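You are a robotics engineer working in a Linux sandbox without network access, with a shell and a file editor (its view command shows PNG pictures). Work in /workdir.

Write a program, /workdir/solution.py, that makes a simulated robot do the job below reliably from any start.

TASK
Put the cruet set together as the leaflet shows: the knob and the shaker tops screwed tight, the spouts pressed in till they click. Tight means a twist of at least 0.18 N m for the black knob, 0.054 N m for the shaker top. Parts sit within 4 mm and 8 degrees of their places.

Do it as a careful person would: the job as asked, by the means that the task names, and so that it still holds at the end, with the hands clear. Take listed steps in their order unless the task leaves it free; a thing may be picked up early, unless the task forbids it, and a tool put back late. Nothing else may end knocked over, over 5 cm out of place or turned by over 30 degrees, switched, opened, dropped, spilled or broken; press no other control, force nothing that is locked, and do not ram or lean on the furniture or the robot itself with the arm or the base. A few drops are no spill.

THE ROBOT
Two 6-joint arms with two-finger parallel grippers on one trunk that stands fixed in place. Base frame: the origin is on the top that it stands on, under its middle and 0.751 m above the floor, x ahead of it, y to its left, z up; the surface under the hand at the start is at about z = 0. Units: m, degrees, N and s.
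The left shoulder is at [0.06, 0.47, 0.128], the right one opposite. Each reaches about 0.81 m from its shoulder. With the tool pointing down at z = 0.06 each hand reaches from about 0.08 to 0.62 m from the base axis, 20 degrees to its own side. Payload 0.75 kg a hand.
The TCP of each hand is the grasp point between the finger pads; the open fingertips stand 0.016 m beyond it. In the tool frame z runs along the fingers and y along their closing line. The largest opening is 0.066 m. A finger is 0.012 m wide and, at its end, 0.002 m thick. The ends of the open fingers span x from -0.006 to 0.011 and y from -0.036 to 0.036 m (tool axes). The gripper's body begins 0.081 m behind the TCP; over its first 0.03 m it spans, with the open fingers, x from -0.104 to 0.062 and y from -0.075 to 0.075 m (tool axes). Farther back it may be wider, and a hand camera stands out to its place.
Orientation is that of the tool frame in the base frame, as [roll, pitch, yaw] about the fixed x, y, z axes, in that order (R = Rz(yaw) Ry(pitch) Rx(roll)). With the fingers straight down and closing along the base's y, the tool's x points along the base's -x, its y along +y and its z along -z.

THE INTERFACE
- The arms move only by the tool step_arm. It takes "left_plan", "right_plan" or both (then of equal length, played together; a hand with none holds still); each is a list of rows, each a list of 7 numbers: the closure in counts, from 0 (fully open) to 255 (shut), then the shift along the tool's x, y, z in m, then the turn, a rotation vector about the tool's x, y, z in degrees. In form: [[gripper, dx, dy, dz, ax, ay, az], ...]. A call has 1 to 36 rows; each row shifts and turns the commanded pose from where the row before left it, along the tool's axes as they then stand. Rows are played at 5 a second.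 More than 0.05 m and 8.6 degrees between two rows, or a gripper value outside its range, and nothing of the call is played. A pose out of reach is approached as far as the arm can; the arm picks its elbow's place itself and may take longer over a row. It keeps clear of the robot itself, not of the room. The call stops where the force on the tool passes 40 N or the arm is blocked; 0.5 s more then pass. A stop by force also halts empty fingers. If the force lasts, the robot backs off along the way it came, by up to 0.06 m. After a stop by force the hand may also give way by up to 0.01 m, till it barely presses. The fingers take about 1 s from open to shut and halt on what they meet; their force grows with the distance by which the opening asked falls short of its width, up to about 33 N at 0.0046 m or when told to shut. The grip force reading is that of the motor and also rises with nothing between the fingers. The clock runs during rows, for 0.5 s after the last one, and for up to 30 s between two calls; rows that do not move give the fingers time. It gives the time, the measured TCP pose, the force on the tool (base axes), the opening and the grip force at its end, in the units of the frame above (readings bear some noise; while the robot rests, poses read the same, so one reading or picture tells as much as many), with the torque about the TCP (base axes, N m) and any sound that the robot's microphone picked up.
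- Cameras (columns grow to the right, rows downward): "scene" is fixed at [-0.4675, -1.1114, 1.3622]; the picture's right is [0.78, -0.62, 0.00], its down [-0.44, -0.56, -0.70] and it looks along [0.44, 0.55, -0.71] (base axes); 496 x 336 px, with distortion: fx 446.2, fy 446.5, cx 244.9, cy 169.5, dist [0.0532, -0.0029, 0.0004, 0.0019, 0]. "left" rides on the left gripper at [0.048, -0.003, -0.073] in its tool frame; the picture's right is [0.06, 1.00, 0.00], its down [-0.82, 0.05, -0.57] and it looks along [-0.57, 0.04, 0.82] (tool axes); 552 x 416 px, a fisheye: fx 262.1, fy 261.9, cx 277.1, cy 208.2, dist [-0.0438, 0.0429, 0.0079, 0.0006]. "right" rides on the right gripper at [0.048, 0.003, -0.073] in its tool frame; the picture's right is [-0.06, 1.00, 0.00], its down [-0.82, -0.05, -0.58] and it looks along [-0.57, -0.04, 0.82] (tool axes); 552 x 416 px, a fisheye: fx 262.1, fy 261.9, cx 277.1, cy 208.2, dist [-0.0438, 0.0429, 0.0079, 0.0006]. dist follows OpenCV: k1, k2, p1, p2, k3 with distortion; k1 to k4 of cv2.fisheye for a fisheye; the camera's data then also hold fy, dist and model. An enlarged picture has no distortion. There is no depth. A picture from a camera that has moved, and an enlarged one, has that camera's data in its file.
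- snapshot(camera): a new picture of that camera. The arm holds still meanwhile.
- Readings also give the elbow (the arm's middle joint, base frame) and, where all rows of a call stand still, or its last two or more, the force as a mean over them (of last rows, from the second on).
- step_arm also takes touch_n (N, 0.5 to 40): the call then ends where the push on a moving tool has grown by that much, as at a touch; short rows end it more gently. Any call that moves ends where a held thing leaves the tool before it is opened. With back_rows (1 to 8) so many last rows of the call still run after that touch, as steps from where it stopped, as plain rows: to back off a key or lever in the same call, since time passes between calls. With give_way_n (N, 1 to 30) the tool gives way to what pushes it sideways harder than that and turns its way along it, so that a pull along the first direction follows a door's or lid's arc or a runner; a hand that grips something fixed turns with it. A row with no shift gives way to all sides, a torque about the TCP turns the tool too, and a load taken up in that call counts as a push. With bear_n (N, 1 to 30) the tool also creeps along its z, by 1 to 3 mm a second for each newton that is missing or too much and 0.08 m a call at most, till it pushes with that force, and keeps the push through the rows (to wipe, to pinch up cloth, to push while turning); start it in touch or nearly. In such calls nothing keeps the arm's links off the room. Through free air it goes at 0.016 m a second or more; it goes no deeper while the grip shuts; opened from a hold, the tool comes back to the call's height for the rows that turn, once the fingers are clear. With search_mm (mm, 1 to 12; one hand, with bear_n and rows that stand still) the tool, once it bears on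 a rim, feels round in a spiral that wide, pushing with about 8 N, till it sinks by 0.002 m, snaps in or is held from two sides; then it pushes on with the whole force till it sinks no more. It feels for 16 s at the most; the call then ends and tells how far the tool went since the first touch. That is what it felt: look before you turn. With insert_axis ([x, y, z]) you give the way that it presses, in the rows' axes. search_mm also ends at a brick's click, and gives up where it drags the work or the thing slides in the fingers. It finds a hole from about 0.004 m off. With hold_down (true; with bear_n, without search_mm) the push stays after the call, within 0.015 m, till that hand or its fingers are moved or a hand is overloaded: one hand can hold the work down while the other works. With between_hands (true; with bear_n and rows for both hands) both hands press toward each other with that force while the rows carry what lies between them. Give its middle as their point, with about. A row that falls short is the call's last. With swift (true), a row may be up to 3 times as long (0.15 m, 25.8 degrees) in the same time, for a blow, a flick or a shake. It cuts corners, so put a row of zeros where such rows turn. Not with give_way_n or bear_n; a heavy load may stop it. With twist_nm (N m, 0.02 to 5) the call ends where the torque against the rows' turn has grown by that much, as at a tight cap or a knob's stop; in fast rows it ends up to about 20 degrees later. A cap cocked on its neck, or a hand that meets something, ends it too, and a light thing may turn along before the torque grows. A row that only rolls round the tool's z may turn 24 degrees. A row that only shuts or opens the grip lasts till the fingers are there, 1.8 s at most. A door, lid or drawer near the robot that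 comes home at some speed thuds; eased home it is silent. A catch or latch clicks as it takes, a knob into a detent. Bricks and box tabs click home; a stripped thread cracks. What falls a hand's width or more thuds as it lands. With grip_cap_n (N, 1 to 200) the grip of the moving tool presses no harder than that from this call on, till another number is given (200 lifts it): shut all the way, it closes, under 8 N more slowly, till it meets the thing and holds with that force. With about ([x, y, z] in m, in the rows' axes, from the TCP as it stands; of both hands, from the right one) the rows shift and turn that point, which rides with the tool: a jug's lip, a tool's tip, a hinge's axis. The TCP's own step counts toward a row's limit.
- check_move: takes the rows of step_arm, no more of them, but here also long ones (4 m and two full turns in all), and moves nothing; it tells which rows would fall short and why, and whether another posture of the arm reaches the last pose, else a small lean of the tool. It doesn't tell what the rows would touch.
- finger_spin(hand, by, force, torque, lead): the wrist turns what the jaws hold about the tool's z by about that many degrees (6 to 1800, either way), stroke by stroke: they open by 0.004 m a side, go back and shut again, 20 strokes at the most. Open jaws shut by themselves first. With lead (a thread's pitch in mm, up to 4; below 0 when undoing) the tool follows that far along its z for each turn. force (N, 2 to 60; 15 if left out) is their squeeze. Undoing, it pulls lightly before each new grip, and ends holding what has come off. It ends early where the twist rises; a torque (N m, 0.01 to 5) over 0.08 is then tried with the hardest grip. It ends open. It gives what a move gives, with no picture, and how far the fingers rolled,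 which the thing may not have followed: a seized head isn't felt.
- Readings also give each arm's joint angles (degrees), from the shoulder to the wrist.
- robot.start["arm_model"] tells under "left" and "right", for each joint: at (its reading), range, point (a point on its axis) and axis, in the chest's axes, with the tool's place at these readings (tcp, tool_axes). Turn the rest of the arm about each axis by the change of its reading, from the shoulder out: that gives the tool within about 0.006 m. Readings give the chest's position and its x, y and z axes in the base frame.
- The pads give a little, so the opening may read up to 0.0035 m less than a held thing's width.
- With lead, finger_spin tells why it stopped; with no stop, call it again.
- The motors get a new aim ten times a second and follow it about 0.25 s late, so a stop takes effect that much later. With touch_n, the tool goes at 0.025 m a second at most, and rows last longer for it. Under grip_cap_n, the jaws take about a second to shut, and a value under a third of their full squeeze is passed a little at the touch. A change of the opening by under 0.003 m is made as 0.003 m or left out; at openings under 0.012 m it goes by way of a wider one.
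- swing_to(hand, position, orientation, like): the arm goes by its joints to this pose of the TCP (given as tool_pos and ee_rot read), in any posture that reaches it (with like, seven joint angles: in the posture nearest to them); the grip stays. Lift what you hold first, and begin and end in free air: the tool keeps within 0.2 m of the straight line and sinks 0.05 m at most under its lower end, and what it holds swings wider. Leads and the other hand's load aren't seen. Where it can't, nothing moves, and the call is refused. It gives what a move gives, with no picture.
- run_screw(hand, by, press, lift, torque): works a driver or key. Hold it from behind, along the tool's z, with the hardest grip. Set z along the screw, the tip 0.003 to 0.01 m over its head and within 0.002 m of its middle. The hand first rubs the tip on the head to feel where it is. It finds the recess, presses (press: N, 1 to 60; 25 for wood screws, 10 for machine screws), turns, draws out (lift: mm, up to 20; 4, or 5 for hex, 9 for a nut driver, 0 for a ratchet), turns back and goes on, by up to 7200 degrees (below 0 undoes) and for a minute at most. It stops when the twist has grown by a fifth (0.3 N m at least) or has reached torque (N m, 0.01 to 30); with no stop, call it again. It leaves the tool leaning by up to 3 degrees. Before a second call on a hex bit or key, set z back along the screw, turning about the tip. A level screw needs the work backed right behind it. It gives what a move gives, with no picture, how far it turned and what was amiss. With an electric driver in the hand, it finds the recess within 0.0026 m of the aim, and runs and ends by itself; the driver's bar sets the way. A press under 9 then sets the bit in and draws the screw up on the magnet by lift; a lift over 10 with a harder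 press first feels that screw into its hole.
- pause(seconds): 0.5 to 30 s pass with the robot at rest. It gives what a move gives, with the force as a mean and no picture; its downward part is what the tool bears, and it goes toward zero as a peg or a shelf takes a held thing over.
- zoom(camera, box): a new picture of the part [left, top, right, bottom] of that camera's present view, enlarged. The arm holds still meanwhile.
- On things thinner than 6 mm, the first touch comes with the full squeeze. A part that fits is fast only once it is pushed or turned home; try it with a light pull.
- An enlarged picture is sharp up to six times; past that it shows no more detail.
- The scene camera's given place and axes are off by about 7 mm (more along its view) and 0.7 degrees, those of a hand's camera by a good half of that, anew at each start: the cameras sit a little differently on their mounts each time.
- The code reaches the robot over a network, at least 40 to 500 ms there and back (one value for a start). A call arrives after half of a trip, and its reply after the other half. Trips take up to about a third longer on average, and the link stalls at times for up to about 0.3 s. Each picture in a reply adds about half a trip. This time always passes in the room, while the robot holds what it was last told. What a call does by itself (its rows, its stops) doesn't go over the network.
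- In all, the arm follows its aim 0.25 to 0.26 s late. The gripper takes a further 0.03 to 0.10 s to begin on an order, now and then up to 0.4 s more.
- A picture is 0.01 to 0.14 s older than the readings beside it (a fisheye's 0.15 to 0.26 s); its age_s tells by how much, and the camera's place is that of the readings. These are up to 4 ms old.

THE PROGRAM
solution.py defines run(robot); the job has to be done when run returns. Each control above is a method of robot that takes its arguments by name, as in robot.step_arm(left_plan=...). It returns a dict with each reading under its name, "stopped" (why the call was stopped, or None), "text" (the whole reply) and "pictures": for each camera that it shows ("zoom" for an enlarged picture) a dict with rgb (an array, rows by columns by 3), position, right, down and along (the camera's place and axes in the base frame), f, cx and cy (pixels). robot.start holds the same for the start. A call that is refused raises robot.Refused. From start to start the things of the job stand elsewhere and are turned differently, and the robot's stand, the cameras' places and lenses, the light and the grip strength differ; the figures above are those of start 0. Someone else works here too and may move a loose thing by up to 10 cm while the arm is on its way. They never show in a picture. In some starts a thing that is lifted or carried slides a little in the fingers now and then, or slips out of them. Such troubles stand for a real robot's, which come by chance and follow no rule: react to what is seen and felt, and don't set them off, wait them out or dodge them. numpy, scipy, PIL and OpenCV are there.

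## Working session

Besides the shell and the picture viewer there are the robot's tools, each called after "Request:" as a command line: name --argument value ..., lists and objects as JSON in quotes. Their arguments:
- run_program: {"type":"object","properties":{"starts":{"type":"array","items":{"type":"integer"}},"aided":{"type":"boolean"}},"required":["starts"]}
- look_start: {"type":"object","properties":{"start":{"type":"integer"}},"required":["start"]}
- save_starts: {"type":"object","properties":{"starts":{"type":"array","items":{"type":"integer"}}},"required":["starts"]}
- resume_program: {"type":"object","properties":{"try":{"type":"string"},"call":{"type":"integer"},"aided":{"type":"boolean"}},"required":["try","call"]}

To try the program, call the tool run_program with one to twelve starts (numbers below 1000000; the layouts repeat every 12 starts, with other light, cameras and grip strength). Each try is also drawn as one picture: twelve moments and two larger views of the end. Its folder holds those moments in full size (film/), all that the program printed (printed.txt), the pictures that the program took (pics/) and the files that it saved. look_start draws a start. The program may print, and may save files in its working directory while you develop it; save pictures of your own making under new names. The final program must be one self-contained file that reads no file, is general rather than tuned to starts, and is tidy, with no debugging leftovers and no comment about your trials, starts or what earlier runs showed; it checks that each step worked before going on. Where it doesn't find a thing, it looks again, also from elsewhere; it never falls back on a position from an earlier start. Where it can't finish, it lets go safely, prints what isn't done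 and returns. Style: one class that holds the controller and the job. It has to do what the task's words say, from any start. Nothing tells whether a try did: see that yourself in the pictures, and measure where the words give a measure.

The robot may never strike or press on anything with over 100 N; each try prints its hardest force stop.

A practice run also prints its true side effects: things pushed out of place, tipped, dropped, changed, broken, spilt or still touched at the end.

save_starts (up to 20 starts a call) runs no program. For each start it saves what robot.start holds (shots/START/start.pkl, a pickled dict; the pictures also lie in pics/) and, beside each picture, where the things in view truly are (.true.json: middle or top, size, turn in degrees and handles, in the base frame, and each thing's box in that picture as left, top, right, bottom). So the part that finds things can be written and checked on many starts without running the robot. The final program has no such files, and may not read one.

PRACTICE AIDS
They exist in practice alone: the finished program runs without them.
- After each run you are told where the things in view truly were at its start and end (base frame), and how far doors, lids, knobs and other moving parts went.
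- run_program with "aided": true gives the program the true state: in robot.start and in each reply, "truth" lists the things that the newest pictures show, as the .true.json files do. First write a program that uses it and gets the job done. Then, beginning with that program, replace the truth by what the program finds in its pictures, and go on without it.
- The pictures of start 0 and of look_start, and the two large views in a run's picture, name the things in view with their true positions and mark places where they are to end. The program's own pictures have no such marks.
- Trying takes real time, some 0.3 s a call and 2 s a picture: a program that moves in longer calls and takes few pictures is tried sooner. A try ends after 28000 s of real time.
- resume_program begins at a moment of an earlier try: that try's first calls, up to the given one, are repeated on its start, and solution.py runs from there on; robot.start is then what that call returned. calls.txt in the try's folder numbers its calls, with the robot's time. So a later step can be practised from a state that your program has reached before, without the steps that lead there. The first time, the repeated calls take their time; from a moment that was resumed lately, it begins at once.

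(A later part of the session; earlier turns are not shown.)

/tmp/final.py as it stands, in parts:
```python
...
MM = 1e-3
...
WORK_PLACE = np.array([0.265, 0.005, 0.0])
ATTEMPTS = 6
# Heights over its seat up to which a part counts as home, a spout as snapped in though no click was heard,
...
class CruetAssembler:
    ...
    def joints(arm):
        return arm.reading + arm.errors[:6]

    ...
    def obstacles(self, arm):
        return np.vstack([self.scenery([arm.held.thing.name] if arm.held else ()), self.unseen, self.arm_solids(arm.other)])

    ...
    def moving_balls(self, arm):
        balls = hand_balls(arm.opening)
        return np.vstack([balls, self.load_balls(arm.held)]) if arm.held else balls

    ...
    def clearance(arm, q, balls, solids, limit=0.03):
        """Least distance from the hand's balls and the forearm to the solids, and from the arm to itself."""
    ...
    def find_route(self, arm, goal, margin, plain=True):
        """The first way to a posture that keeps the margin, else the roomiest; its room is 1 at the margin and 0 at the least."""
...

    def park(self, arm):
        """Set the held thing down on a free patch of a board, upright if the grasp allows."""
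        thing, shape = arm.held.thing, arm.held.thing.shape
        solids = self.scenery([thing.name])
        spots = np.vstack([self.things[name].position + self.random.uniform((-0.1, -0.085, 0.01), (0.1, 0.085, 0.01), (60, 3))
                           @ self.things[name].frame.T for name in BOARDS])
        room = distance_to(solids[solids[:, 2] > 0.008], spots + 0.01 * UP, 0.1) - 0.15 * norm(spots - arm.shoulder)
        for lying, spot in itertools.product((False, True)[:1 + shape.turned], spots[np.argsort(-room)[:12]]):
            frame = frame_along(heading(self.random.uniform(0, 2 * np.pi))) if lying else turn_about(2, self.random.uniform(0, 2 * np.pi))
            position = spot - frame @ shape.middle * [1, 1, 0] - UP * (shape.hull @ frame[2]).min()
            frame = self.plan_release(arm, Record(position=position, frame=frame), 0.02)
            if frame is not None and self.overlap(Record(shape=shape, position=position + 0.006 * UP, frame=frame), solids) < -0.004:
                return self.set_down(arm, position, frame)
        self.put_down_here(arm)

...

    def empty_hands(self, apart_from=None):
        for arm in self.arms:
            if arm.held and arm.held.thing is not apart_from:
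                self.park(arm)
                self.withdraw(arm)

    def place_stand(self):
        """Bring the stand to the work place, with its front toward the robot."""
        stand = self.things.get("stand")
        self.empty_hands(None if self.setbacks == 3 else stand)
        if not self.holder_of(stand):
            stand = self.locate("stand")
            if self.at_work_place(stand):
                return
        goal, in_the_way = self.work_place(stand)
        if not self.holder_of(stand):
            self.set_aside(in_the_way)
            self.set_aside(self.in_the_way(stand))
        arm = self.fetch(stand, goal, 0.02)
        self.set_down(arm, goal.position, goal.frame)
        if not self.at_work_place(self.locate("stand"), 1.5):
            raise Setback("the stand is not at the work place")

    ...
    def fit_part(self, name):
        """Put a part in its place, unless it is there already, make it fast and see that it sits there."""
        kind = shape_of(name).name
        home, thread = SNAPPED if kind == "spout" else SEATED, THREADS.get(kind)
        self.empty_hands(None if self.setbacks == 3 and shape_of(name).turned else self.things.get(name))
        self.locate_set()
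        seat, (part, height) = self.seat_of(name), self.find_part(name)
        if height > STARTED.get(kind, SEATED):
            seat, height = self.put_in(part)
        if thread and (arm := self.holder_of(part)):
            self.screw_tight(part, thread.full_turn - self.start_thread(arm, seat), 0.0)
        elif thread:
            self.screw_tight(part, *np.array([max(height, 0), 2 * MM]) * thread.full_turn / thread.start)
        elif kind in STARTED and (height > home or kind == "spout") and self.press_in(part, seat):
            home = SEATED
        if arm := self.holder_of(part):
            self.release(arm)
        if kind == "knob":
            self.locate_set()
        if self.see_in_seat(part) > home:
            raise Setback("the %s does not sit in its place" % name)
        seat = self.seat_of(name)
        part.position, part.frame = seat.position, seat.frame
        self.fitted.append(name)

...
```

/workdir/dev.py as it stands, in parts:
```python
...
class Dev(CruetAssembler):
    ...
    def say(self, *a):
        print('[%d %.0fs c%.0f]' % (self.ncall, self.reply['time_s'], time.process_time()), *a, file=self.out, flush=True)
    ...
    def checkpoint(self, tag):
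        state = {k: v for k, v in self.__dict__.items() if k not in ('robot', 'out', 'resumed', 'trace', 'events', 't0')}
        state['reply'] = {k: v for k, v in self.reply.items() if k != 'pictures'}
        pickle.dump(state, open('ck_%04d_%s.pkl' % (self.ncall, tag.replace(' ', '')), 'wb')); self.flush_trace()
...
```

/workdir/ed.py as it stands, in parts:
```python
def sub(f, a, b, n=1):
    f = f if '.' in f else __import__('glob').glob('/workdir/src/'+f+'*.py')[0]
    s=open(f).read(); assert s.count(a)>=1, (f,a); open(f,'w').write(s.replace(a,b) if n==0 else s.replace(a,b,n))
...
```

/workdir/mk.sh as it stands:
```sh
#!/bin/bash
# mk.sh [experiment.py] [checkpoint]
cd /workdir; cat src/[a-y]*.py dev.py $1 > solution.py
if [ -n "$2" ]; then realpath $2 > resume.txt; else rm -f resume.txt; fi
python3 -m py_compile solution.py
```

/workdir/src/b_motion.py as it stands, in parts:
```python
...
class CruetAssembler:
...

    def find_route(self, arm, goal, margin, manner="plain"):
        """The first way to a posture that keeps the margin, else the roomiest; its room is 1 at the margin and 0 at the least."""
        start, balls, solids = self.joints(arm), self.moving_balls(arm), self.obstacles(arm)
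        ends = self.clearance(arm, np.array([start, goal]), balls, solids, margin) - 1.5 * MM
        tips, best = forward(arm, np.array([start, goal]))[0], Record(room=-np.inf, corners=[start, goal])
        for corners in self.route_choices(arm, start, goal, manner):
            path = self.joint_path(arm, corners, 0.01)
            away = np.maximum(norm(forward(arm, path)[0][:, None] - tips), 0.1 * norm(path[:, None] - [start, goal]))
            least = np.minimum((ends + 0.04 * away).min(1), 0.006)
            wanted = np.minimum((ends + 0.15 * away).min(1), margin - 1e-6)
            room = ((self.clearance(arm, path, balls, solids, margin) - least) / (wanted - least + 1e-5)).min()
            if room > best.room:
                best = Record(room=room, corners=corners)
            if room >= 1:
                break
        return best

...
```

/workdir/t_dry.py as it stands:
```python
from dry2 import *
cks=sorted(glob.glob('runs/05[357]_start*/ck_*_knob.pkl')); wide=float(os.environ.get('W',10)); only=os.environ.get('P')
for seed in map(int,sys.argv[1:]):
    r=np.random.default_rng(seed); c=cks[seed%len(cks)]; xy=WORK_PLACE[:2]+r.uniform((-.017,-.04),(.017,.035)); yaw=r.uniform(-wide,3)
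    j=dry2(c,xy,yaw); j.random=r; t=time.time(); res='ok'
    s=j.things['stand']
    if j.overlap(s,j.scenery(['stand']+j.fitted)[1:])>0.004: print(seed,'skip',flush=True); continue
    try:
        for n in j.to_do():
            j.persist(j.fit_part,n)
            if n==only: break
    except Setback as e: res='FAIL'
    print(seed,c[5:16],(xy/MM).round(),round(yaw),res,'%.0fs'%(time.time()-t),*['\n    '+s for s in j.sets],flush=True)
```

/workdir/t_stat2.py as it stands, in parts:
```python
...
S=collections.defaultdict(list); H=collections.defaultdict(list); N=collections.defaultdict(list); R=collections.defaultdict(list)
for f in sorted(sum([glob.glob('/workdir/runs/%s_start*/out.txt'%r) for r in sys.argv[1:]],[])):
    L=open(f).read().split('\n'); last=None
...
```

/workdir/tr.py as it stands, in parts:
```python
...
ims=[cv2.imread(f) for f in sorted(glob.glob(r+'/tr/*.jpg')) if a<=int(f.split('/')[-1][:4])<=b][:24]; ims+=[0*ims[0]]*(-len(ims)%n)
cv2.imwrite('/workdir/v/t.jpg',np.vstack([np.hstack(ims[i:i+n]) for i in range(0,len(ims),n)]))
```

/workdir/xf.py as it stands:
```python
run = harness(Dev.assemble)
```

```bash
cd /workdir && python3 - <<'E'
from ed import *
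sub('a_x','ATTEMPTS = 6','ATTEMPTS = 8')
sub('h_j','self.empty_hands(None if self.setbacks == 3 else stand)','self.empty_hands(None if self.starts_afresh() else stand)')
sub('h_j','None if self.setbacks == 3 and shape_of','None if self.starts_afresh() and shape_of')
sub('h_j','''    def empty_hands(''','''    def starts_afresh(self):
        """Every third attempt at a step begins with empty hands."""
        return self.setbacks % 3 == 0

    def empty_hands(''')
sub('dev.py','''    def park(self, arm):''','''    def find_route(self, arm, goal, margin, manner="plain"):
        r = super().find_route(arm, goal, margin, manner)
        if manner == "creeping":
            self.say('  CREEP', arm.name, sys._getframe(1).f_code.co_name, sys._getframe(3).f_code.co_name, 'room %.2f' % r.room, 'ends', self.clearance(arm, np.array([self.joints(arm), goal]), self.moving_balls(arm), self.obstacles(arm)) / MM)
            self.goal = (arm.name, goal, margin); self.checkpoint('creep')
        return r
    def park(self, arm):''')
E
cat src/*.py > /tmp/final.py; python3 lint.py /tmp/final.py; P=vinegar python3 t_dry.py 92; ./mk.sh xf.py; cat > ends.py <<'E'
# ends.py RUN -> v/t.jpg : for each start, the last wide hand-camera picture that shows the set
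import sys,glob,cv2,json,numpy as np
ims=[]
for d in sorted(glob.glob('/workdir/runs/%s_start*'%sys.argv[1])):
    im=cv2.imread(d+'/film/'+sorted(__import__('os').listdir(d+'/film'))[-1])[115:305,195:385]
    im=cv2.resize((255*(im/255.)**.65).astype(np.uint8),(380,380),interpolation=cv2.INTER_CUBIC); cv2.putText(im,d.split('start')[-1],(4,18),0,.6,(0,255,255),2); ims.append(im)
ims+=[0*ims[0]]*(-len(ims)%4)
cv2.imwrite('/workdir/v/t.jpg',np.vstack([np.hstack(ims[i:i+4]) for i in range(0,len(ims),4)]))
E
python3 ends.py 059
```

```text
unused top ['_', 'run']
Setback unused methods []
CruetAssembler unused methods ['__init__']
attrs never read []
long lines []
92 053_start46 [268. -29.] -5 ok 5s
```

View /workdir/v/t.jpg

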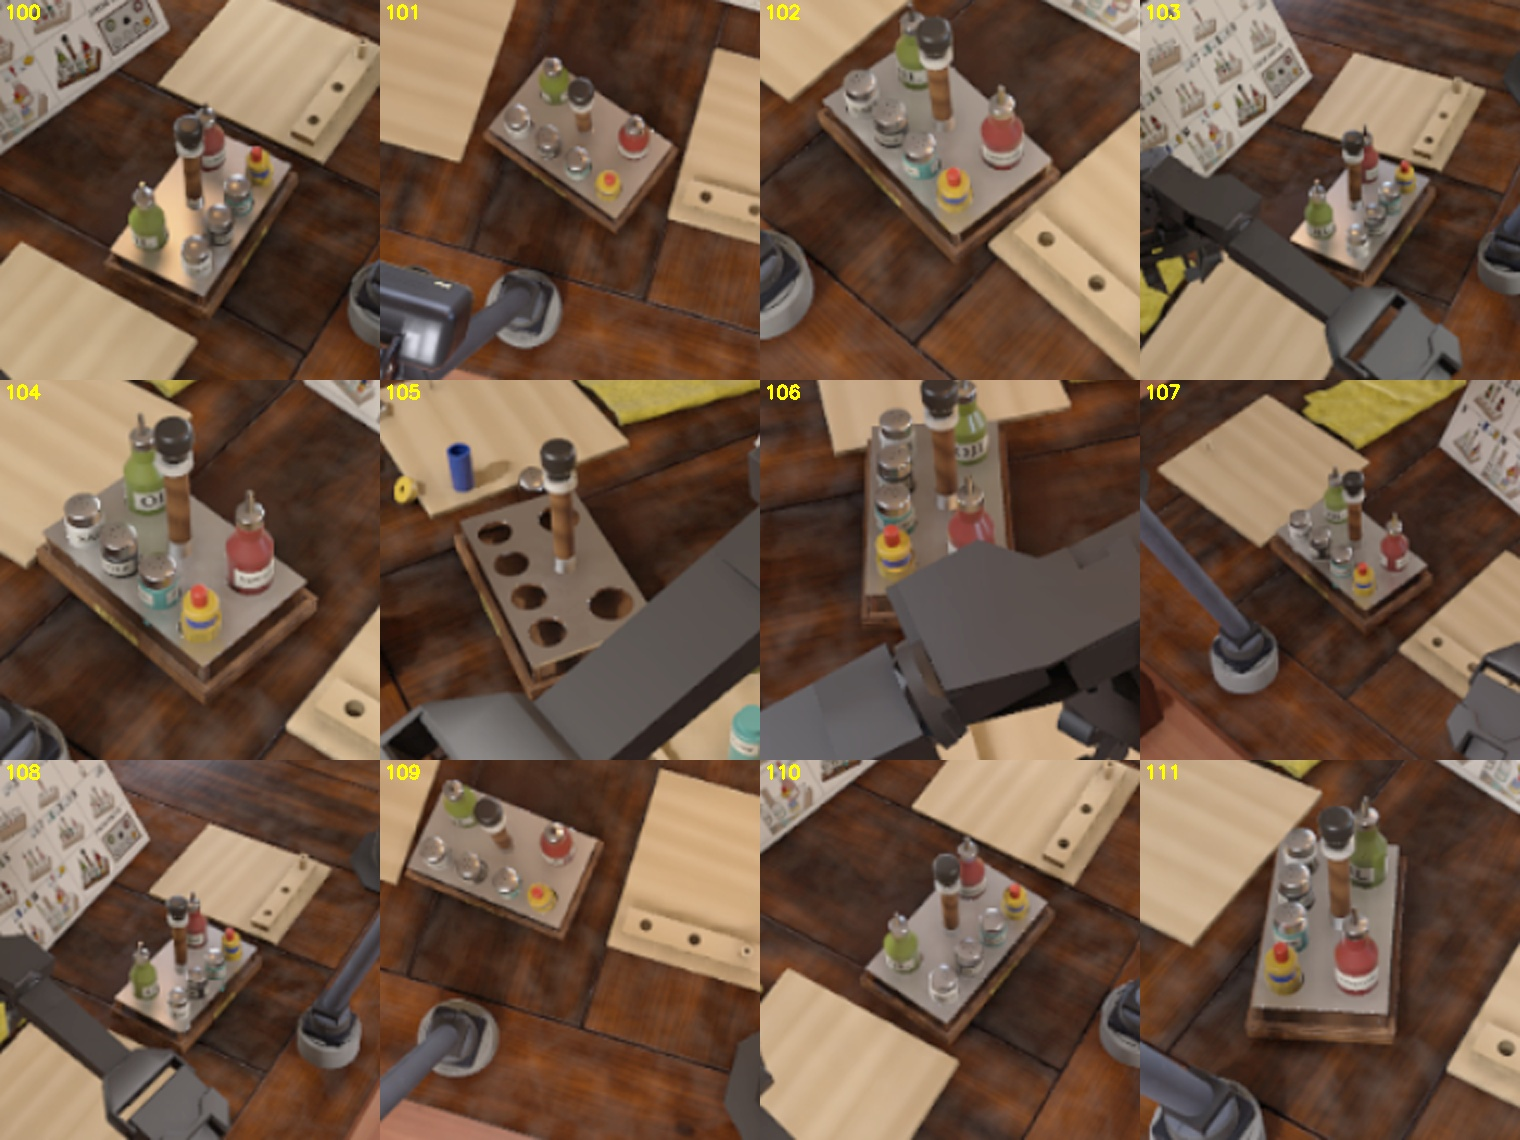

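Request:
run_program --starts '[105,109,84,86,87,88,89,90,91,92,94,95]' --aided true

```text
start 105: the program ran to its end; ended at 2662 s after 1286 calls; force stops 0; side effects: none; picture: runs/060_start105/film.png
truly, at the start (base frame, m): cruet stand middle [0.335, 0.007, 0.091], turned 167.0 degrees; holed rack middle [0.376, 0.29, 0.036], turned -90.0 degrees; wooden stem middle [0.274, 0.39, 0.058], turned -90.0 degrees; white collar middle [0.269, 0.325, 0.015], turned -90.0 degrees; oil bottle middle [0.396, -0.234, 0.064], turned -35.0 degrees; vinegar bottle middle [0.425, -0.309, 0.064], turned 22.0 degrees; salt caster middle [0.298, -0.438, 0.018], turned -1.0 degrees; pepper caster middle [0.399, -0.384, 0.044], turned 30.0 degrees; sugar caster middle [0.304, -0.303, 0.044], turned 95.0 degrees; mustard pot middle [0.464, -0.143, 0.027], turned 25.0 degrees; blue liner middle [0.233, 0.183, 0.037], turned 19.0 degrees; mustard lid middle [0.17, 0.205, 0.013], turned 52.0 degrees; mustard dipper middle [0.219, -0.34, 0.05], turned -90.0 degrees; black knob middle [0.269, 0.26, 0.027], turned -90.0 degrees; pouring spout middle [0.265, -0.212, 0.022], turned 29.0 degrees; pouring spout middle [0.171, -0.339, 0.013], turned -139.0 degrees
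truly, at the end (base frame, m): cruet stand middle [0.266, -0.024, 0.091], turned -94.0 degrees; holed rack middle [0.267, -0.025, 0.04], turned -94.0 degrees; wooden stem middle [0.279, -0.025, 0.113], turned -67.0 degrees; white collar middle [0.278, -0.024, 0.166], turned -45.0 degrees; oil bottle middle [0.307, 0.043, 0.068], turned -12.0 degrees; vinegar bottle middle [0.296, -0.096, 0.068], turned 116.0 degrees; salt caster middle [0.236, 0.057, 0.048], turned -82.0 degrees; pepper caster middle [0.23, 0.005, 0.048], turned -148.0 degrees; sugar caster middle [0.226, -0.049, 0.048], turned -100.0 degrees; mustard pot middle [0.224, -0.098, 0.037], turned 50.0 degrees; blue liner middle [0.224, -0.098, 0.047], turned -27.0 degrees; mustard lid middle [0.225, -0.098, 0.075], turned 125.0 degrees; mustard dipper middle [0.225, -0.099, 0.079], turned -32.0 degrees; black knob middle [0.278, -0.025, 0.188], turned 174.0 degrees; pouring spout middle [0.296, -0.096, 0.134], turned 143.0 degrees; shaker top middle [0.23, 0.005, 0.081], turned -174.0 degrees
The knob is tight at 0.33 N m.
Setback: the right arm was stopped: stopped in row 5 (right hand): the held thing left the tool; the commanded pose is now the measured one
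Setback: the right arm was stopped: stopped in row 5 (right hand): the held thing left the tool; the commanded pose is now the measured one
Setback: the top 1 cannot be seen over its place
The top 1 is tight at 0.12 N m.
Setback: the left arm was stopped: None
The top 2 is tight at 0.15 N m.
The top 3 is tight at 0.11 N m.

start 109: the program ran to its end; ended at 2460 s after 1139 calls; force stops 1, the hardest at 47 N; side effects: none; picture: runs/060_start109/film.png
truly, at the start (base frame, m): cruet stand middle [0.335, -0.004, 0.091], turned -163.0 degrees; holed rack middle [0.376, 0.29, 0.036], turned -90.0 degrees; wooden stem middle [0.274, 0.39, 0.058], turned -90.0 degrees; white collar middle [0.269, 0.325, 0.015], turned -90.0 degrees; oil bottle middle [0.353, -0.172, 0.064], turned -134.0 degrees; vinegar bottle middle [0.418, -0.348, 0.064], turned 60.0 degrees; salt caster middle [0.271, -0.201, 0.044], turned 145.0 degrees; pepper caster middle [0.309, -0.27, 0.044], turned -90.0 degrees; sugar caster middle [0.299, -0.336, 0.044], turned -114.0 degrees; mustard pot middle [0.365, -0.278, 0.033], turned -49.0 degrees; blue liner middle [0.256, 0.185, 0.037], turned -23.0 degrees; mustard lid middle [0.171, 0.198, 0.013], turned -78.0 degrees; mustard dipper middle [0.219, -0.34, 0.05], turned -90.0 degrees; black knob middle [0.269, 0.26, 0.027], turned -90.0 degrees; pouring spout middle [0.177, -0.253, 0.022], turned -141.0 degrees; pouring spout middle [0.132, -0.282, 0.012], turned 179.0 degrees
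truly, at the end (base frame, m): cruet stand middle [0.251, 0.016, 0.091], turned -92.0 degrees; holed rack middle [0.252, 0.016, 0.04], turned -92.0 degrees; wooden stem middle [0.264, 0.015, 0.113], turned -74.0 degrees; white collar middle [0.264, 0.015, 0.166], turned -61.0 degrees; oil bottle middle [0.288, 0.084, 0.068], turned -178.0 degrees; vinegar bottle middle [0.284, -0.055, 0.068], turned 96.0 degrees; salt caster middle [0.218, 0.096, 0.048], turned 108.0 degrees; pepper caster middle [0.214, 0.045, 0.048], turned 59.0 degrees; sugar caster middle [0.212, -0.008, 0.048], turned 52.0 degrees; mustard pot middle [0.211, -0.062, 0.037], turned 83.0 degrees; blue liner middle [0.211, -0.061, 0.046], turned -43.0 degrees; mustard lid middle [0.212, -0.061, 0.074], turned -177.0 degrees; mustard dipper middle [0.213, -0.06, 0.078], turned -26.0 degrees; black knob middle [0.263, 0.015, 0.188], turned -69.0 degrees; pouring spout middle [0.284, -0.055, 0.134], turned -74.0 degrees; pouring spout middle [0.288, 0.084, 0.134], turned 171.0 degrees
Setback: the rack does not go into its place
The knob is tight at 0.46 N m.
Setback: the right arm was stopped: stopped in row 4 (right hand): the force on the tool passed its limit at 47 N (the readings are from after the stop); the commanded pose is now the measured one
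The top 1 is tight at 0.22 N m.
The top 2 is tight at 0.16 N m.
The top 3 is tight at 0.16 N m.

start 84: the program ran to its end; ended at 2558 s after 1213 calls; force stops 0; side effects: none; picture: runs/060_start84/film.png
truly, at the start (base frame, m): cruet stand middle [0.282, 0.007, 0.091], turned -92.0 degrees; holed rack middle [0.376, 0.29, 0.036], turned -90.0 degrees; wooden stem middle [0.274, 0.39, 0.058], turned -90.0 degrees; white collar middle [0.269, 0.325, 0.015], turned -90.0 degrees; oil bottle middle [0.419, -0.165, 0.064], turned 56.0 degrees; vinegar bottle middle [0.437, -0.453, 0.022], turned -177.0 degrees; salt caster middle [0.339, -0.18, 0.044], turned -75.0 degrees; pepper caster middle [0.324, -0.256, 0.044], turned 153.0 degrees; sugar caster middle [0.12, -0.344, 0.018], turned -87.0 degrees; mustard pot middle [0.49, -0.246, 0.018], turned -88.0 degrees; blue liner middle [0.257, 0.211, 0.037], turned 113.0 degrees; mustard lid middle [0.205, 0.168, 0.018], turned -93.0 degrees; mustard dipper middle [0.219, -0.34, 0.05], turned -90.0 degrees; black knob middle [0.269, 0.26, 0.027], turned -90.0 degrees; pouring spout middle [0.285, -0.339, 0.022], turned -114.0 degrees; pouring spout middle [0.251, -0.241, 0.022], turned 102.0 degrees
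truly, at the end (base frame, m): cruet stand middle [0.266, 0.014, 0.091], turned -99.0 degrees; holed rack middle [0.267, 0.013, 0.04], turned -99.0 degrees; wooden stem middle [0.278, 0.012, 0.113], turned -88.0 degrees; white collar middle [0.278, 0.012, 0.166], turned 161.0 degrees; oil bottle middle [0.313, 0.078, 0.068], turned 0.0 degrees; vinegar bottle middle [0.291, -0.06, 0.068], turned -179.0 degrees; salt caster middle [0.242, 0.095, 0.048], turned -158.0 degrees; pepper caster middle [0.232, 0.046, 0.048], turned 126.0 degrees; sugar caster middle [0.224, -0.008, 0.048], turned 91.0 degrees; mustard pot middle [0.217, -0.059, 0.037], turned -145.0 degrees; blue liner middle [0.217, -0.059, 0.046], turned 64.0 degrees; mustard lid middle [0.218, -0.06, 0.074], turned -97.0 degrees; mustard dipper middle [0.219, -0.059, 0.078], turned -41.0 degrees; black knob middle [0.278, 0.012, 0.188], turned -179.0 degrees; pouring spout middle [0.291, -0.06, 0.134], turned -73.0 degrees; pouring spout middle [0.313, 0.078, 0.134], turned -54.0 degrees
The knob is tight at 0.41 N m.
Setback: the right arm was stopped: stopped in row 5 (right hand): the held thing left the tool; the commanded pose is now the measured one
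The top 1 is tight at 0.16 N m.
The top 2 is tight at 0.12 N m.
The top 3 is tight at 0.16 N m.

start 86: the program ran to its end; ended at 2329 s after 1117 calls; force stops 0; side effects: none; picture: runs/060_start86/film.png
truly, at the start (base frame, m): cruet stand middle [0.31, -0.005, 0.091], turned -91.0 degrees; holed rack middle [0.376, 0.29, 0.036], turned -90.0 degrees; wooden stem middle [0.274, 0.39, 0.058], turned -90.0 degrees; white collar middle [0.269, 0.325, 0.015], turned -90.0 degrees; oil bottle middle [0.429, -0.174, 0.064], turned -40.0 degrees; vinegar bottle middle [0.374, -0.46, 0.022], turned 4.0 degrees; salt caster middle [0.442, -0.348, 0.044], turned 52.0 degrees; pepper caster middle [0.309, -0.27, 0.044], turned -90.0 degrees; sugar caster middle [0.309, -0.345, 0.044], turned -90.0 degrees; mustard pot middle [0.343, -0.174, 0.033], turned 115.0 degrees; blue liner middle [0.245, 0.178, 0.037], turned 74.0 degrees; mustard lid middle [0.169, 0.148, 0.009], turned 55.0 degrees; mustard dipper middle [0.219, -0.34, 0.05], turned -90.0 degrees; black knob middle [0.269, 0.26, 0.027], turned -90.0 degrees; pouring spout middle [0.257, -0.276, 0.022], turned 69.0 degrees; pouring spout middle [0.146, -0.35, 0.012], turned 167.0 degrees
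truly, at the end (base frame, m): cruet stand middle [0.259, 0.011, 0.091], turned -100.0 degrees; holed rack middle [0.259, 0.011, 0.04], turned -100.0 degrees; wooden stem middle [0.271, 0.009, 0.113], turned -88.0 degrees; white collar middle [0.271, 0.009, 0.166], turned -64.0 degrees; oil bottle middle [0.306, 0.075, 0.068], turned 125.0 degrees; vinegar bottle middle [0.28, -0.063, 0.068], turned 54.0 degrees; salt caster middle [0.235, 0.093, 0.048], turned -163.0 degrees; pepper caster middle [0.225, 0.044, 0.048], turned 45.0 degrees; sugar caster middle [0.218, -0.01, 0.048], turned 58.0 degrees; mustard pot middle [0.208, -0.06, 0.037], turned -146.0 degrees; blue liner middle [0.208, -0.06, 0.046], turned 93.0 degrees; mustard lid middle [0.209, -0.059, 0.074], turned -95.0 degrees; mustard dipper middle [0.207, -0.058, 0.078], turned -35.0 degrees; black knob middle [0.271, 0.009, 0.188], turned -81.0 degrees; pouring spout middle [0.28, -0.063, 0.134], turned -167.0 degrees; pouring spout middle [0.306, 0.075, 0.134], turned 103.0 degrees
Setback: the rack does not sit in its place
The knob is tight at 0.38 N m.
The top 1 is tight at 0.14 N m.
The top 2 is tight at 0.16 N m.
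The top 3 is tight at 0.09 N m.

start 87: the program ran to its end; ended at 2326 s after 1149 calls; force stops 0; side effects: none; picture: runs/060_start87/film.png
truly, at the start (base frame, m): cruet stand middle [0.277, -0.002, 0.091], turned -177.0 degrees; holed rack middle [0.376, 0.29, 0.036], turned -90.0 degrees; wooden stem middle [0.274, 0.39, 0.058], turned -90.0 degrees; white collar middle [0.261, 0.338, 0.015], turned 42.0 degrees; oil bottle middle [0.344, -0.281, 0.064], turned -106.0 degrees; vinegar bottle middle [0.399, -0.345, 0.064], turned -90.0 degrees; salt caster middle [0.33, -0.18, 0.044], turned -137.0 degrees; pepper caster middle [0.432, -0.258, 0.044], turned 62.0 degrees; sugar caster middle [0.131, -0.326, 0.018], turned -92.0 degrees; mustard pot middle [0.337, -0.36, 0.033], turned -9.0 degrees; blue liner middle [0.272, 0.204, 0.037], turned -39.0 degrees; mustard lid middle [0.21, 0.163, 0.018], turned 120.0 degrees; mustard dipper middle [0.219, -0.34, 0.05], turned -90.0 degrees; black knob middle [0.269, 0.26, 0.027], turned -90.0 degrees; pouring spout middle [0.169, -0.245, 0.013], turned -130.0 degrees; pouring spout middle [0.252, -0.21, 0.022], turned 87.0 degrees
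truly, at the end (base frame, m): cruet stand middle [0.249, 0.011, 0.091], turned -92.0 degrees; holed rack middle [0.25, 0.012, 0.04], turned -92.0 degrees; wooden stem middle [0.261, 0.011, 0.113], turned 158.0 degrees; white collar middle [0.261, 0.011, 0.166], turned 75.0 degrees; oil bottle middle [0.288, 0.082, 0.068], turned -65.0 degrees; vinegar bottle middle [0.282, -0.059, 0.068], turned -62.0 degrees; salt caster middle [0.216, 0.092, 0.048], turned 168.0 degrees; pepper caster middle [0.211, 0.041, 0.048], turned -178.0 degrees; sugar caster middle [0.21, -0.012, 0.048], turned 106.0 degrees; mustard pot middle [0.209, -0.064, 0.037], turned -22.0 degrees; blue liner middle [0.209, -0.063, 0.046], turned -76.0 degrees; mustard lid middle [0.209, -0.062, 0.074], turned 102.0 degrees; mustard dipper middle [0.209, -0.063, 0.078], turned -35.0 degrees; black knob middle [0.261, 0.011, 0.188], turned -76.0 degrees; pouring spout middle [0.282, -0.059, 0.134], turned -168.0 degrees; pouring spout middle [0.288, 0.082, 0.134], turned -72.0 degrees
The knob is tight at 0.47 N m.
Setback: the right arm was stopped: stopped in row 9 (right hand): the held thing left the tool; the commanded pose is now the measured one
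The top 1 is tight at 0.15 N m.
The top 2 is tight at 0.15 N m.
The top 3 is tight at 0.17 N m.

start 88: the program ran to its end; ended at 2754 s after 1238 calls; force stops 0; side effects: none; picture: runs/060_start88/film.png
truly, at the start (base frame, m): cruet stand middle [0.286, 0.013, 0.091], turned 90.0 degrees; holed rack middle [0.376, 0.29, 0.036], turned -90.0 degrees; wooden stem middle [0.274, 0.39, 0.058], turned -90.0 degrees; white collar middle [0.269, 0.325, 0.015], turned -90.0 degrees; oil bottle middle [0.416, -0.091, 0.022], turned -179.0 degrees; vinegar bottle middle [0.39, -0.459, 0.022], turned -2.0 degrees; salt caster middle [0.315, -0.171, 0.044], turned -46.0 degrees; pepper caster middle [0.309, -0.27, 0.044], turned -90.0 degrees; sugar caster middle [0.278, -0.352, 0.044], turned 51.0 degrees; mustard pot middle [0.337, -0.325, 0.033], turned -178.0 degrees; blue liner middle [0.25, 0.207, 0.037], turned 76.0 degrees; mustard lid middle [0.171, 0.145, 0.009], turned 139.0 degrees; mustard dipper middle [0.219, -0.34, 0.05], turned -90.0 degrees; black knob middle [0.269, 0.26, 0.027], turned -90.0 degrees; pouring spout middle [0.181, -0.246, 0.022], turned 82.0 degrees; pouring spout middle [0.116, -0.288, 0.012], turned -179.0 degrees
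truly, at the end (base frame, m): cruet stand middle [0.269, 0.013, 0.091], turned -94.0 degrees; holed rack middle [0.268, 0.013, 0.04], turned -94.0 degrees; wooden stem middle [0.281, 0.012, 0.113], turned -13.0 degrees; white collar middle [0.281, 0.012, 0.166], turned -170.0 degrees; oil bottle middle [0.308, 0.082, 0.068], turned 107.0 degrees; vinegar bottle middle [0.298, -0.057, 0.068], turned 78.0 degrees; salt caster middle [0.236, 0.095, 0.048], turned -70.0 degrees; pepper caster middle [0.231, 0.041, 0.048], turned -120.0 degrees; sugar caster middle [0.228, -0.011, 0.048], turned 9.0 degrees; mustard pot middle [0.227, -0.063, 0.037], turned 145.0 degrees; blue liner middle [0.227, -0.063, 0.047], turned 19.0 degrees; mustard lid middle [0.226, -0.064, 0.074], turned -1.0 degrees; mustard dipper middle [0.226, -0.064, 0.078], turned -37.0 degrees; black knob middle [0.281, 0.012, 0.188], turned -172.0 degrees; pouring spout middle [0.308, 0.082, 0.134], turned -147.0 degrees; pouring spout middle [0.298, -0.057, 0.134], turned -4.0 degrees
The knob is tight at 0.34 N m.
Setback: the right arm was stopped: stopped in row 14 (right hand): the held thing left the tool; the commanded pose is now the measured one
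The top 1 is tight at 0.14 N m.
The top 2 is tight at 0.14 N m.
The top 3 is tight at 0.09 N m.

start 89: the program ran to its end; ended at 2571 s after 1240 calls; force stops 0; side effects: none; picture: runs/060_start89/film.png
truly, at the start (base frame, m): cruet stand middle [0.227, -0.022, 0.091], turned -169.0 degrees; holed rack middle [0.376, 0.29, 0.036], turned -90.0 degrees; wooden stem middle [0.274, 0.39, 0.058], turned -90.0 degrees; white collar middle [0.237, 0.431, 0.012], turned 90.0 degrees; oil bottle middle [0.445, -0.17, 0.064], turned 165.0 degrees; vinegar bottle middle [0.533, -0.403, 0.022], turned -117.0 degrees; salt caster middle [0.292, -0.195, 0.044], turned -110.0 degrees; pepper caster middle [0.309, -0.27, 0.044], turned -90.0 degrees; sugar caster middle [0.141, -0.275, 0.034], turned -10.0 degrees; mustard pot middle [0.369, -0.335, 0.033], turned -15.0 degrees; blue liner middle [0.211, 0.112, 0.014], turned 0.0 degrees; mustard lid middle [0.192, 0.199, 0.018], turned 73.0 degrees; mustard dipper middle [0.219, -0.34, 0.05], turned -90.0 degrees; black knob middle [0.269, 0.26, 0.027], turned -90.0 degrees; pouring spout middle [0.264, -0.359, 0.022], turned -16.0 degrees; pouring spout middle [0.16, -0.345, 0.011], turned 147.0 degrees
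truly, at the end (base frame, m): cruet stand middle [0.241, 0.012, 0.091], turned -92.0 degrees; holed rack middle [0.242, 0.013, 0.04], turned -92.0 degrees; wooden stem middle [0.254, 0.012, 0.113], turned 153.0 degrees; white collar middle [0.254, 0.012, 0.166], turned -32.0 degrees; oil bottle middle [0.279, 0.082, 0.068], turned 174.0 degrees; vinegar bottle middle [0.274, -0.058, 0.068], turned 42.0 degrees; salt caster middle [0.207, 0.093, 0.048], turned 17.0 degrees; pepper caster middle [0.204, 0.041, 0.048], turned 49.0 degrees; sugar caster middle [0.202, -0.012, 0.048], turned -157.0 degrees; mustard pot middle [0.2, -0.065, 0.037], turned 134.0 degrees; blue liner middle [0.2, -0.066, 0.046], turned -137.0 degrees; mustard lid middle [0.2, -0.066, 0.074], turned 131.0 degrees; mustard dipper middle [0.199, -0.066, 0.078], turned -29.0 degrees; black knob middle [0.253, 0.012, 0.188], turned -178.0 degrees; pouring spout middle [0.274, -0.058, 0.134], turned -35.0 degrees; pouring spout middle [0.279, 0.082, 0.134], turned 111.0 degrees
Setback: the right arm was stopped: stopped in row 8 (right hand): the held thing left the tool; the commanded pose is now the measured one
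The knob is tight at 0.40 N m.
Setback: the right arm was stopped: None
The top 1 is tight at 0.13 N m.
The top 2 is tight at 0.11 N m.
The top 3 is tight at 0.08 N m.
Setback: the lid does not go into its place

start 90: the program ran to its end; ended at 2988 s after 1236 calls; force stops 0; side effects: none; picture: runs/060_start90/film.png
truly, at the start (base frame, m): cruet stand middle [0.309, 0.0, 0.091], turned -90.0 degrees; holed rack middle [0.376, 0.29, 0.036], turned -90.0 degrees; wooden stem middle [0.274, 0.39, 0.058], turned -90.0 degrees; white collar middle [0.258, 0.282, 0.015], turned -91.0 degrees; oil bottle middle [0.434, -0.208, 0.064], turned 3.0 degrees; vinegar bottle middle [0.437, -0.372, 0.064], turned -140.0 degrees; salt caster middle [0.287, -0.2, 0.044], turned -105.0 degrees; pepper caster middle [0.345, -0.254, 0.044], turned 169.0 degrees; sugar caster middle [0.303, -0.339, 0.044], turned -94.0 degrees; mustard pot middle [0.399, -0.271, 0.033], turned -94.0 degrees; blue liner middle [0.274, 0.19, 0.037], turned -90.0 degrees; mustard lid middle [0.185, 0.204, 0.018], turned -39.0 degrees; mustard dipper middle [0.214, -0.327, 0.05], turned -94.0 degrees; black knob middle [0.173, 0.121, 0.017], turned -8.0 degrees; pouring spout middle [0.136, -0.262, 0.012], turned 11.0 degrees; pouring spout middle [0.249, -0.324, 0.022], turned 76.0 degrees
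truly, at the end (base frame, m): cruet stand middle [0.242, -0.024, 0.091], turned -94.0 degrees; holed rack middle [0.242, -0.024, 0.04], turned -94.0 degrees; wooden stem middle [0.254, -0.025, 0.113], turned 136.0 degrees; white collar middle [0.254, -0.025, 0.166], turned 170.0 degrees; oil bottle middle [0.282, 0.043, 0.068], turned 40.0 degrees; vinegar bottle middle [0.27, -0.098, 0.068], turned -95.0 degrees; salt caster middle [0.21, 0.057, 0.048], turned 23.0 degrees; pepper caster middle [0.207, 0.006, 0.048], turned -51.0 degrees; sugar caster middle [0.201, -0.046, 0.048], turned 62.0 degrees; mustard pot middle [0.199, -0.1, 0.037], turned 12.0 degrees; blue liner middle [0.199, -0.099, 0.046], turned -133.0 degrees; mustard lid middle [0.2, -0.099, 0.074], turned -69.0 degrees; mustard dipper middle [0.199, -0.098, 0.078], turned -52.0 degrees; black knob middle [0.254, -0.025, 0.188], turned -118.0 degrees; pouring spout middle [0.282, 0.043, 0.134], turned 54.0 degrees; pouring spout middle [0.27, -0.098, 0.134], turned -35.0 degrees
The knob is tight at 0.40 N m.
The top 1 is tight at 0.13 N m.
The top 2 is tight at 0.17 N m.
The top 3 is tight at 0.08 N m.

start 91: the program ran to its end; ended at 2620 s after 1271 calls; force stops 0; side effects: none; picture: runs/060_start91/film.png
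truly, at the start (base frame, m): cruet stand middle [0.352, -0.019, 0.091], turned -177.0 degrees; holed rack middle [0.376, 0.29, 0.036], turned -90.0 degrees; wooden stem middle [0.274, 0.39, 0.058], turned -90.0 degrees; white collar middle [0.28, 0.316, 0.015], turned -1.0 degrees; oil bottle middle [0.43, -0.182, 0.064], turned -113.0 degrees; vinegar bottle middle [0.343, -0.459, 0.022], turned -4.0 degrees; salt caster middle [0.422, -0.32, 0.044], turned 110.0 degrees; pepper caster middle [0.303, -0.258, 0.044], turned -88.0 degrees; sugar caster middle [0.271, -0.325, 0.044], turned -63.0 degrees; mustard pot middle [0.425, -0.256, 0.033], turned -171.0 degrees; blue liner middle [0.274, 0.19, 0.037], turned -90.0 degrees; mustard lid middle [0.18, 0.187, 0.018], turned -71.0 degrees; mustard dipper middle [0.219, -0.34, 0.05], turned -90.0 degrees; black knob middle [0.269, 0.26, 0.027], turned -90.0 degrees; pouring spout middle [0.219, -0.2, 0.038], turned -90.0 degrees; pouring spout middle [0.161, -0.247, 0.016], turned -90.0 degrees
truly, at the end (base frame, m): cruet stand middle [0.254, 0.001, 0.091], turned -93.0 degrees; holed rack middle [0.254, 0.0, 0.04], turned -93.0 degrees; wooden stem middle [0.266, 0.0, 0.113], turned -12.0 degrees; white collar middle [0.266, 0.001, 0.166], turned 12.0 degrees; oil bottle middle [0.293, 0.07, 0.068], turned -102.0 degrees; vinegar bottle middle [0.284, -0.071, 0.068], turned 97.0 degrees; salt caster middle [0.221, 0.081, 0.048], turned -102.0 degrees; pepper caster middle [0.216, 0.029, 0.048], turned 59.0 degrees; sugar caster middle [0.215, -0.022, 0.048], turned 110.0 degrees; mustard pot middle [0.211, -0.075, 0.037], turned -102.0 degrees; blue liner middle [0.211, -0.074, 0.046], turned -159.0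 degrees; mustard lid middle [0.212, -0.073, 0.074], turned -69.0 degrees; mustard dipper middle [0.212, -0.074, 0.078], turned -102.0 degrees; black knob middle [0.266, 0.0, 0.188], turned -73.0 degrees; pouring spout middle [0.284, -0.071, 0.134], turned -89.0 degrees; pouring spout middle [0.293, 0.07, 0.134], turned -161.0 degrees
The knob is tight at 0.38 N m.
The top 1 is tight at 0.23 N m.
The top 2 is tight at 0.22 N m.
The top 3 is tight at 0.09 N m.

start 92: the program ran to its end; ended at 3387 s after 1475 calls; force stops 0; side effects: none; picture: runs/060_start92/film.png
truly, at the start (base frame, m): cruet stand middle [0.325, -0.028, 0.091], turned 3.0 degrees; holed rack middle [0.376, 0.29, 0.036], turned -90.0 degrees; wooden stem middle [0.274, 0.39, 0.058], turned -90.0 degrees; white collar middle [0.269, 0.325, 0.015], turned -90.0 degrees; oil bottle middle [0.437, -0.18, 0.064], turned -179.0 degrees; vinegar bottle middle [0.427, -0.347, 0.064], turned 121.0 degrees; salt caster middle [0.336, -0.126, 0.03], turned 169.0 degrees; pepper caster middle [0.323, -0.259, 0.044], turned -37.0 degrees; sugar caster middle [0.315, -0.316, 0.044], turned -92.0 degrees; mustard pot middle [0.399, -0.27, 0.033], turned -90.0 degrees; blue liner middle [0.234, 0.169, 0.037], turned 18.0 degrees; mustard lid middle [0.187, 0.157, 0.018], turned 178.0 degrees; mustard dipper middle [0.219, -0.34, 0.05], turned -90.0 degrees; black knob middle [0.269, 0.26, 0.027], turned -90.0 degrees; pouring spout middle [0.257, -0.267, 0.022], turned 108.0 degrees; pouring spout middle [0.182, -0.286, 0.022], turned -110.0 degrees
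truly, at the end (base frame, m): cruet stand middle [0.242, 0.019, 0.091], turned -92.0 degrees; holed rack middle [0.241, 0.02, 0.04], turned -92.0 degrees; wooden stem middle [0.253, 0.019, 0.113], turned -86.0 degrees; white collar middle [0.254, 0.019, 0.166], turned -30.0 degrees; oil bottle middle [0.277, 0.09, 0.068], turned -136.0 degrees; vinegar bottle middle [0.273, -0.051, 0.068], turned 154.0 degrees; salt caster middle [0.205, 0.1, 0.048], turned 160.0 degrees; pepper caster middle [0.203, 0.048, 0.048], turned 111.0 degrees; sugar caster middle [0.201, -0.004, 0.048], turned 49.0 degrees; mustard pot middle [0.202, -0.058, 0.037], turned 25.0 degrees; blue liner middle [0.202, -0.057, 0.046], turned -15.0 degrees; mustard lid middle [0.202, -0.056, 0.074], turned 146.0 degrees; mustard dipper middle [0.202, -0.055, 0.078], turned -34.0 degrees; black knob middle [0.254, 0.019, 0.188], turned -73.0 degrees; pouring spout middle [0.277, 0.09, 0.134], turned 151.0 degrees; pouring spout middle [0.273, -0.051, 0.134], turned -132.0 degrees
The knob is tight at 0.34 N m.
Setback: the left arm was stopped: stopped in row 11 (left hand): the held thing left the tool; the commanded pose is now the measured one
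Setback: the top 1 is nowhere to be seen
The top 1 is tight at 0.08 N m.
The top 2 is tight at 0.11 N m.
The top 3 is tight at 0.14 N m.

start 94: the program ran to its end; ended at 2341 s after 1141 calls; force stops 0; side effects: none; picture: runs/060_start94/film.png
truly, at the start (base frame, m): cruet stand middle [0.253, -0.004, 0.091], turned 155.0 degrees; holed rack middle [0.376, 0.29, 0.036], turned -90.0 degrees; wooden stem middle [0.274, 0.39, 0.058], turned -90.0 degrees; white collar middle [0.269, 0.325, 0.015], turned -90.0 degrees; oil bottle middle [0.38, -0.264, 0.064], turned 164.0 degrees; vinegar bottle middle [0.354, -0.171, 0.064], turned 94.0 degrees; salt caster middle [0.499, -0.172, 0.018], turned -92.0 degrees; pepper caster middle [0.321, -0.283, 0.044], turned -175.0 degrees; sugar caster middle [0.309, -0.345, 0.044], turned -90.0 degrees; mustard pot middle [0.495, -0.289, 0.018], turned 84.0 degrees; blue liner middle [0.274, 0.19, 0.037], turned -90.0 degrees; mustard lid middle [0.209, 0.19, 0.018], turned -90.0 degrees; mustard dipper middle [0.219, -0.34, 0.05], turned -90.0 degrees; black knob middle [0.269, 0.26, 0.027], turned -90.0 degrees; pouring spout middle [0.261, -0.289, 0.022], turned 164.0 degrees; pouring spout middle [0.122, -0.288, 0.012], turned -54.0 degrees
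truly, at the end (base frame, m): cruet stand middle [0.261, 0.02, 0.091], turned -95.0 degrees; holed rack middle [0.261, 0.02, 0.04], turned -95.0 degrees; wooden stem middle [0.273, 0.019, 0.113], turned 154.0 degrees; white collar middle [0.273, 0.019, 0.166], turned -71.0 degrees; oil bottle middle [0.302, 0.088, 0.068], turned 40.0 degrees; vinegar bottle middle [0.291, -0.053, 0.068], turned 166.0 degrees; salt caster middle [0.229, 0.102, 0.048], turned -17.0 degrees; pepper caster middle [0.224, 0.05, 0.048], turned -34.0 degrees; sugar caster middle [0.221, -0.002, 0.048], turned -136.0 degrees; mustard pot middle [0.218, -0.056, 0.037], turned 42.0 degrees; blue liner middle [0.218, -0.057, 0.046], turned -144.0 degrees; mustard lid middle [0.218, -0.057, 0.074], turned 115.0 degrees; mustard dipper middle [0.219, -0.056, 0.078], turned -31.0 degrees; black knob middle [0.273, 0.019, 0.188], turned -88.0 degrees; pouring spout middle [0.291, -0.053, 0.134], turned -34.0 degrees; pouring spout middle [0.302, 0.088, 0.134], turned -67.0 degrees
The knob is tight at 0.43 N m.
The top 1 is tight at 0.15 N m.
The top 2 is tight at 0.12 N m.
The top 3 is tight at 0.12 N m.

start 95: the program ran to its end; ended at 2826 s after 1370 calls; force stops 0; side effects: none; picture: runs/060_start95/film.png
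truly, at the start (base frame, m): cruet stand middle [0.225, 0.011, 0.091], turned 20.0 degrees; holed rack middle [0.376, 0.29, 0.036], turned -90.0 degrees; wooden stem middle [0.274, 0.39, 0.058], turned -90.0 degrees; white collar middle [0.269, 0.325, 0.015], turned -90.0 degrees; oil bottle middle [0.399, -0.195, 0.064], turned -90.0 degrees; vinegar bottle middle [0.38, -0.363, 0.064], turned 177.0 degrees; salt caster middle [0.316, -0.159, 0.044], turned -160.0 degrees; pepper caster middle [0.335, -0.227, 0.044], turned -75.0 degrees; sugar caster middle [0.283, -0.326, 0.044], turned -7.0 degrees; mustard pot middle [0.398, -0.248, 0.033], turned 90.0 degrees; blue liner middle [0.413, 0.107, 0.014], turned 179.0 degrees; mustard lid middle [0.169, 0.165, 0.012], turned 59.0 degrees; mustard dipper middle [0.219, -0.34, 0.05], turned -90.0 degrees; black knob middle [0.258, 0.235, 0.027], turned 74.0 degrees; pouring spout middle [0.148, -0.219, 0.012], turned 122.0 degrees; pouring spout middle [0.157, -0.323, 0.012], turned -147.0 degrees
truly, at the end (base frame, m): cruet stand middle [0.257, 0.015, 0.091], turned -98.0 degrees; holed rack middle [0.257, 0.014, 0.04], turned -98.0 degrees; wooden stem middle [0.269, 0.013, 0.113], turned -77.0 degrees; white collar middle [0.269, 0.013, 0.166], turned 163.0 degrees; oil bottle middle [0.3, 0.08, 0.068], turned 168.0 degrees; vinegar bottle middle [0.282, -0.06, 0.068], turned -149.0 degrees; salt caster middle [0.231, 0.097, 0.048], turned 165.0 degrees; pepper caster middle [0.222, 0.045, 0.048], turned 73.0 degrees; sugar caster middle [0.215, -0.007, 0.048], turned -99.0 degrees; mustard pot middle [0.21, -0.057, 0.037], turned -125.0 degrees; blue liner middle [0.21, -0.056, 0.046], turned -156.0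 degrees; mustard lid middle [0.209, -0.056, 0.074], turned 103.0 degrees; mustard dipper middle [0.209, -0.057, 0.078], turned -29.0 degrees; black knob middle [0.269, 0.013, 0.188], turned -13.0 degrees; pouring spout middle [0.282, -0.06, 0.134], turned -108.0 degrees; shaker top middle [0.215, -0.007, 0.081], turned 113.0 degrees
The knob is tight at 0.32 N m.
Setback: the oil does not sit well in the fingers
Setback: the oil does not go into its place
Setback: the oil cannot be seen over its place
The top 1 is tight at 0.10 N m.
The top 2 is tight at 0.12 N m.
The top 3 is tight at 0.09 N m.
Setback: the right arm was stopped: stopped in row 5 (right hand): the held thing left the tool; the commanded pose is now the measured one
```

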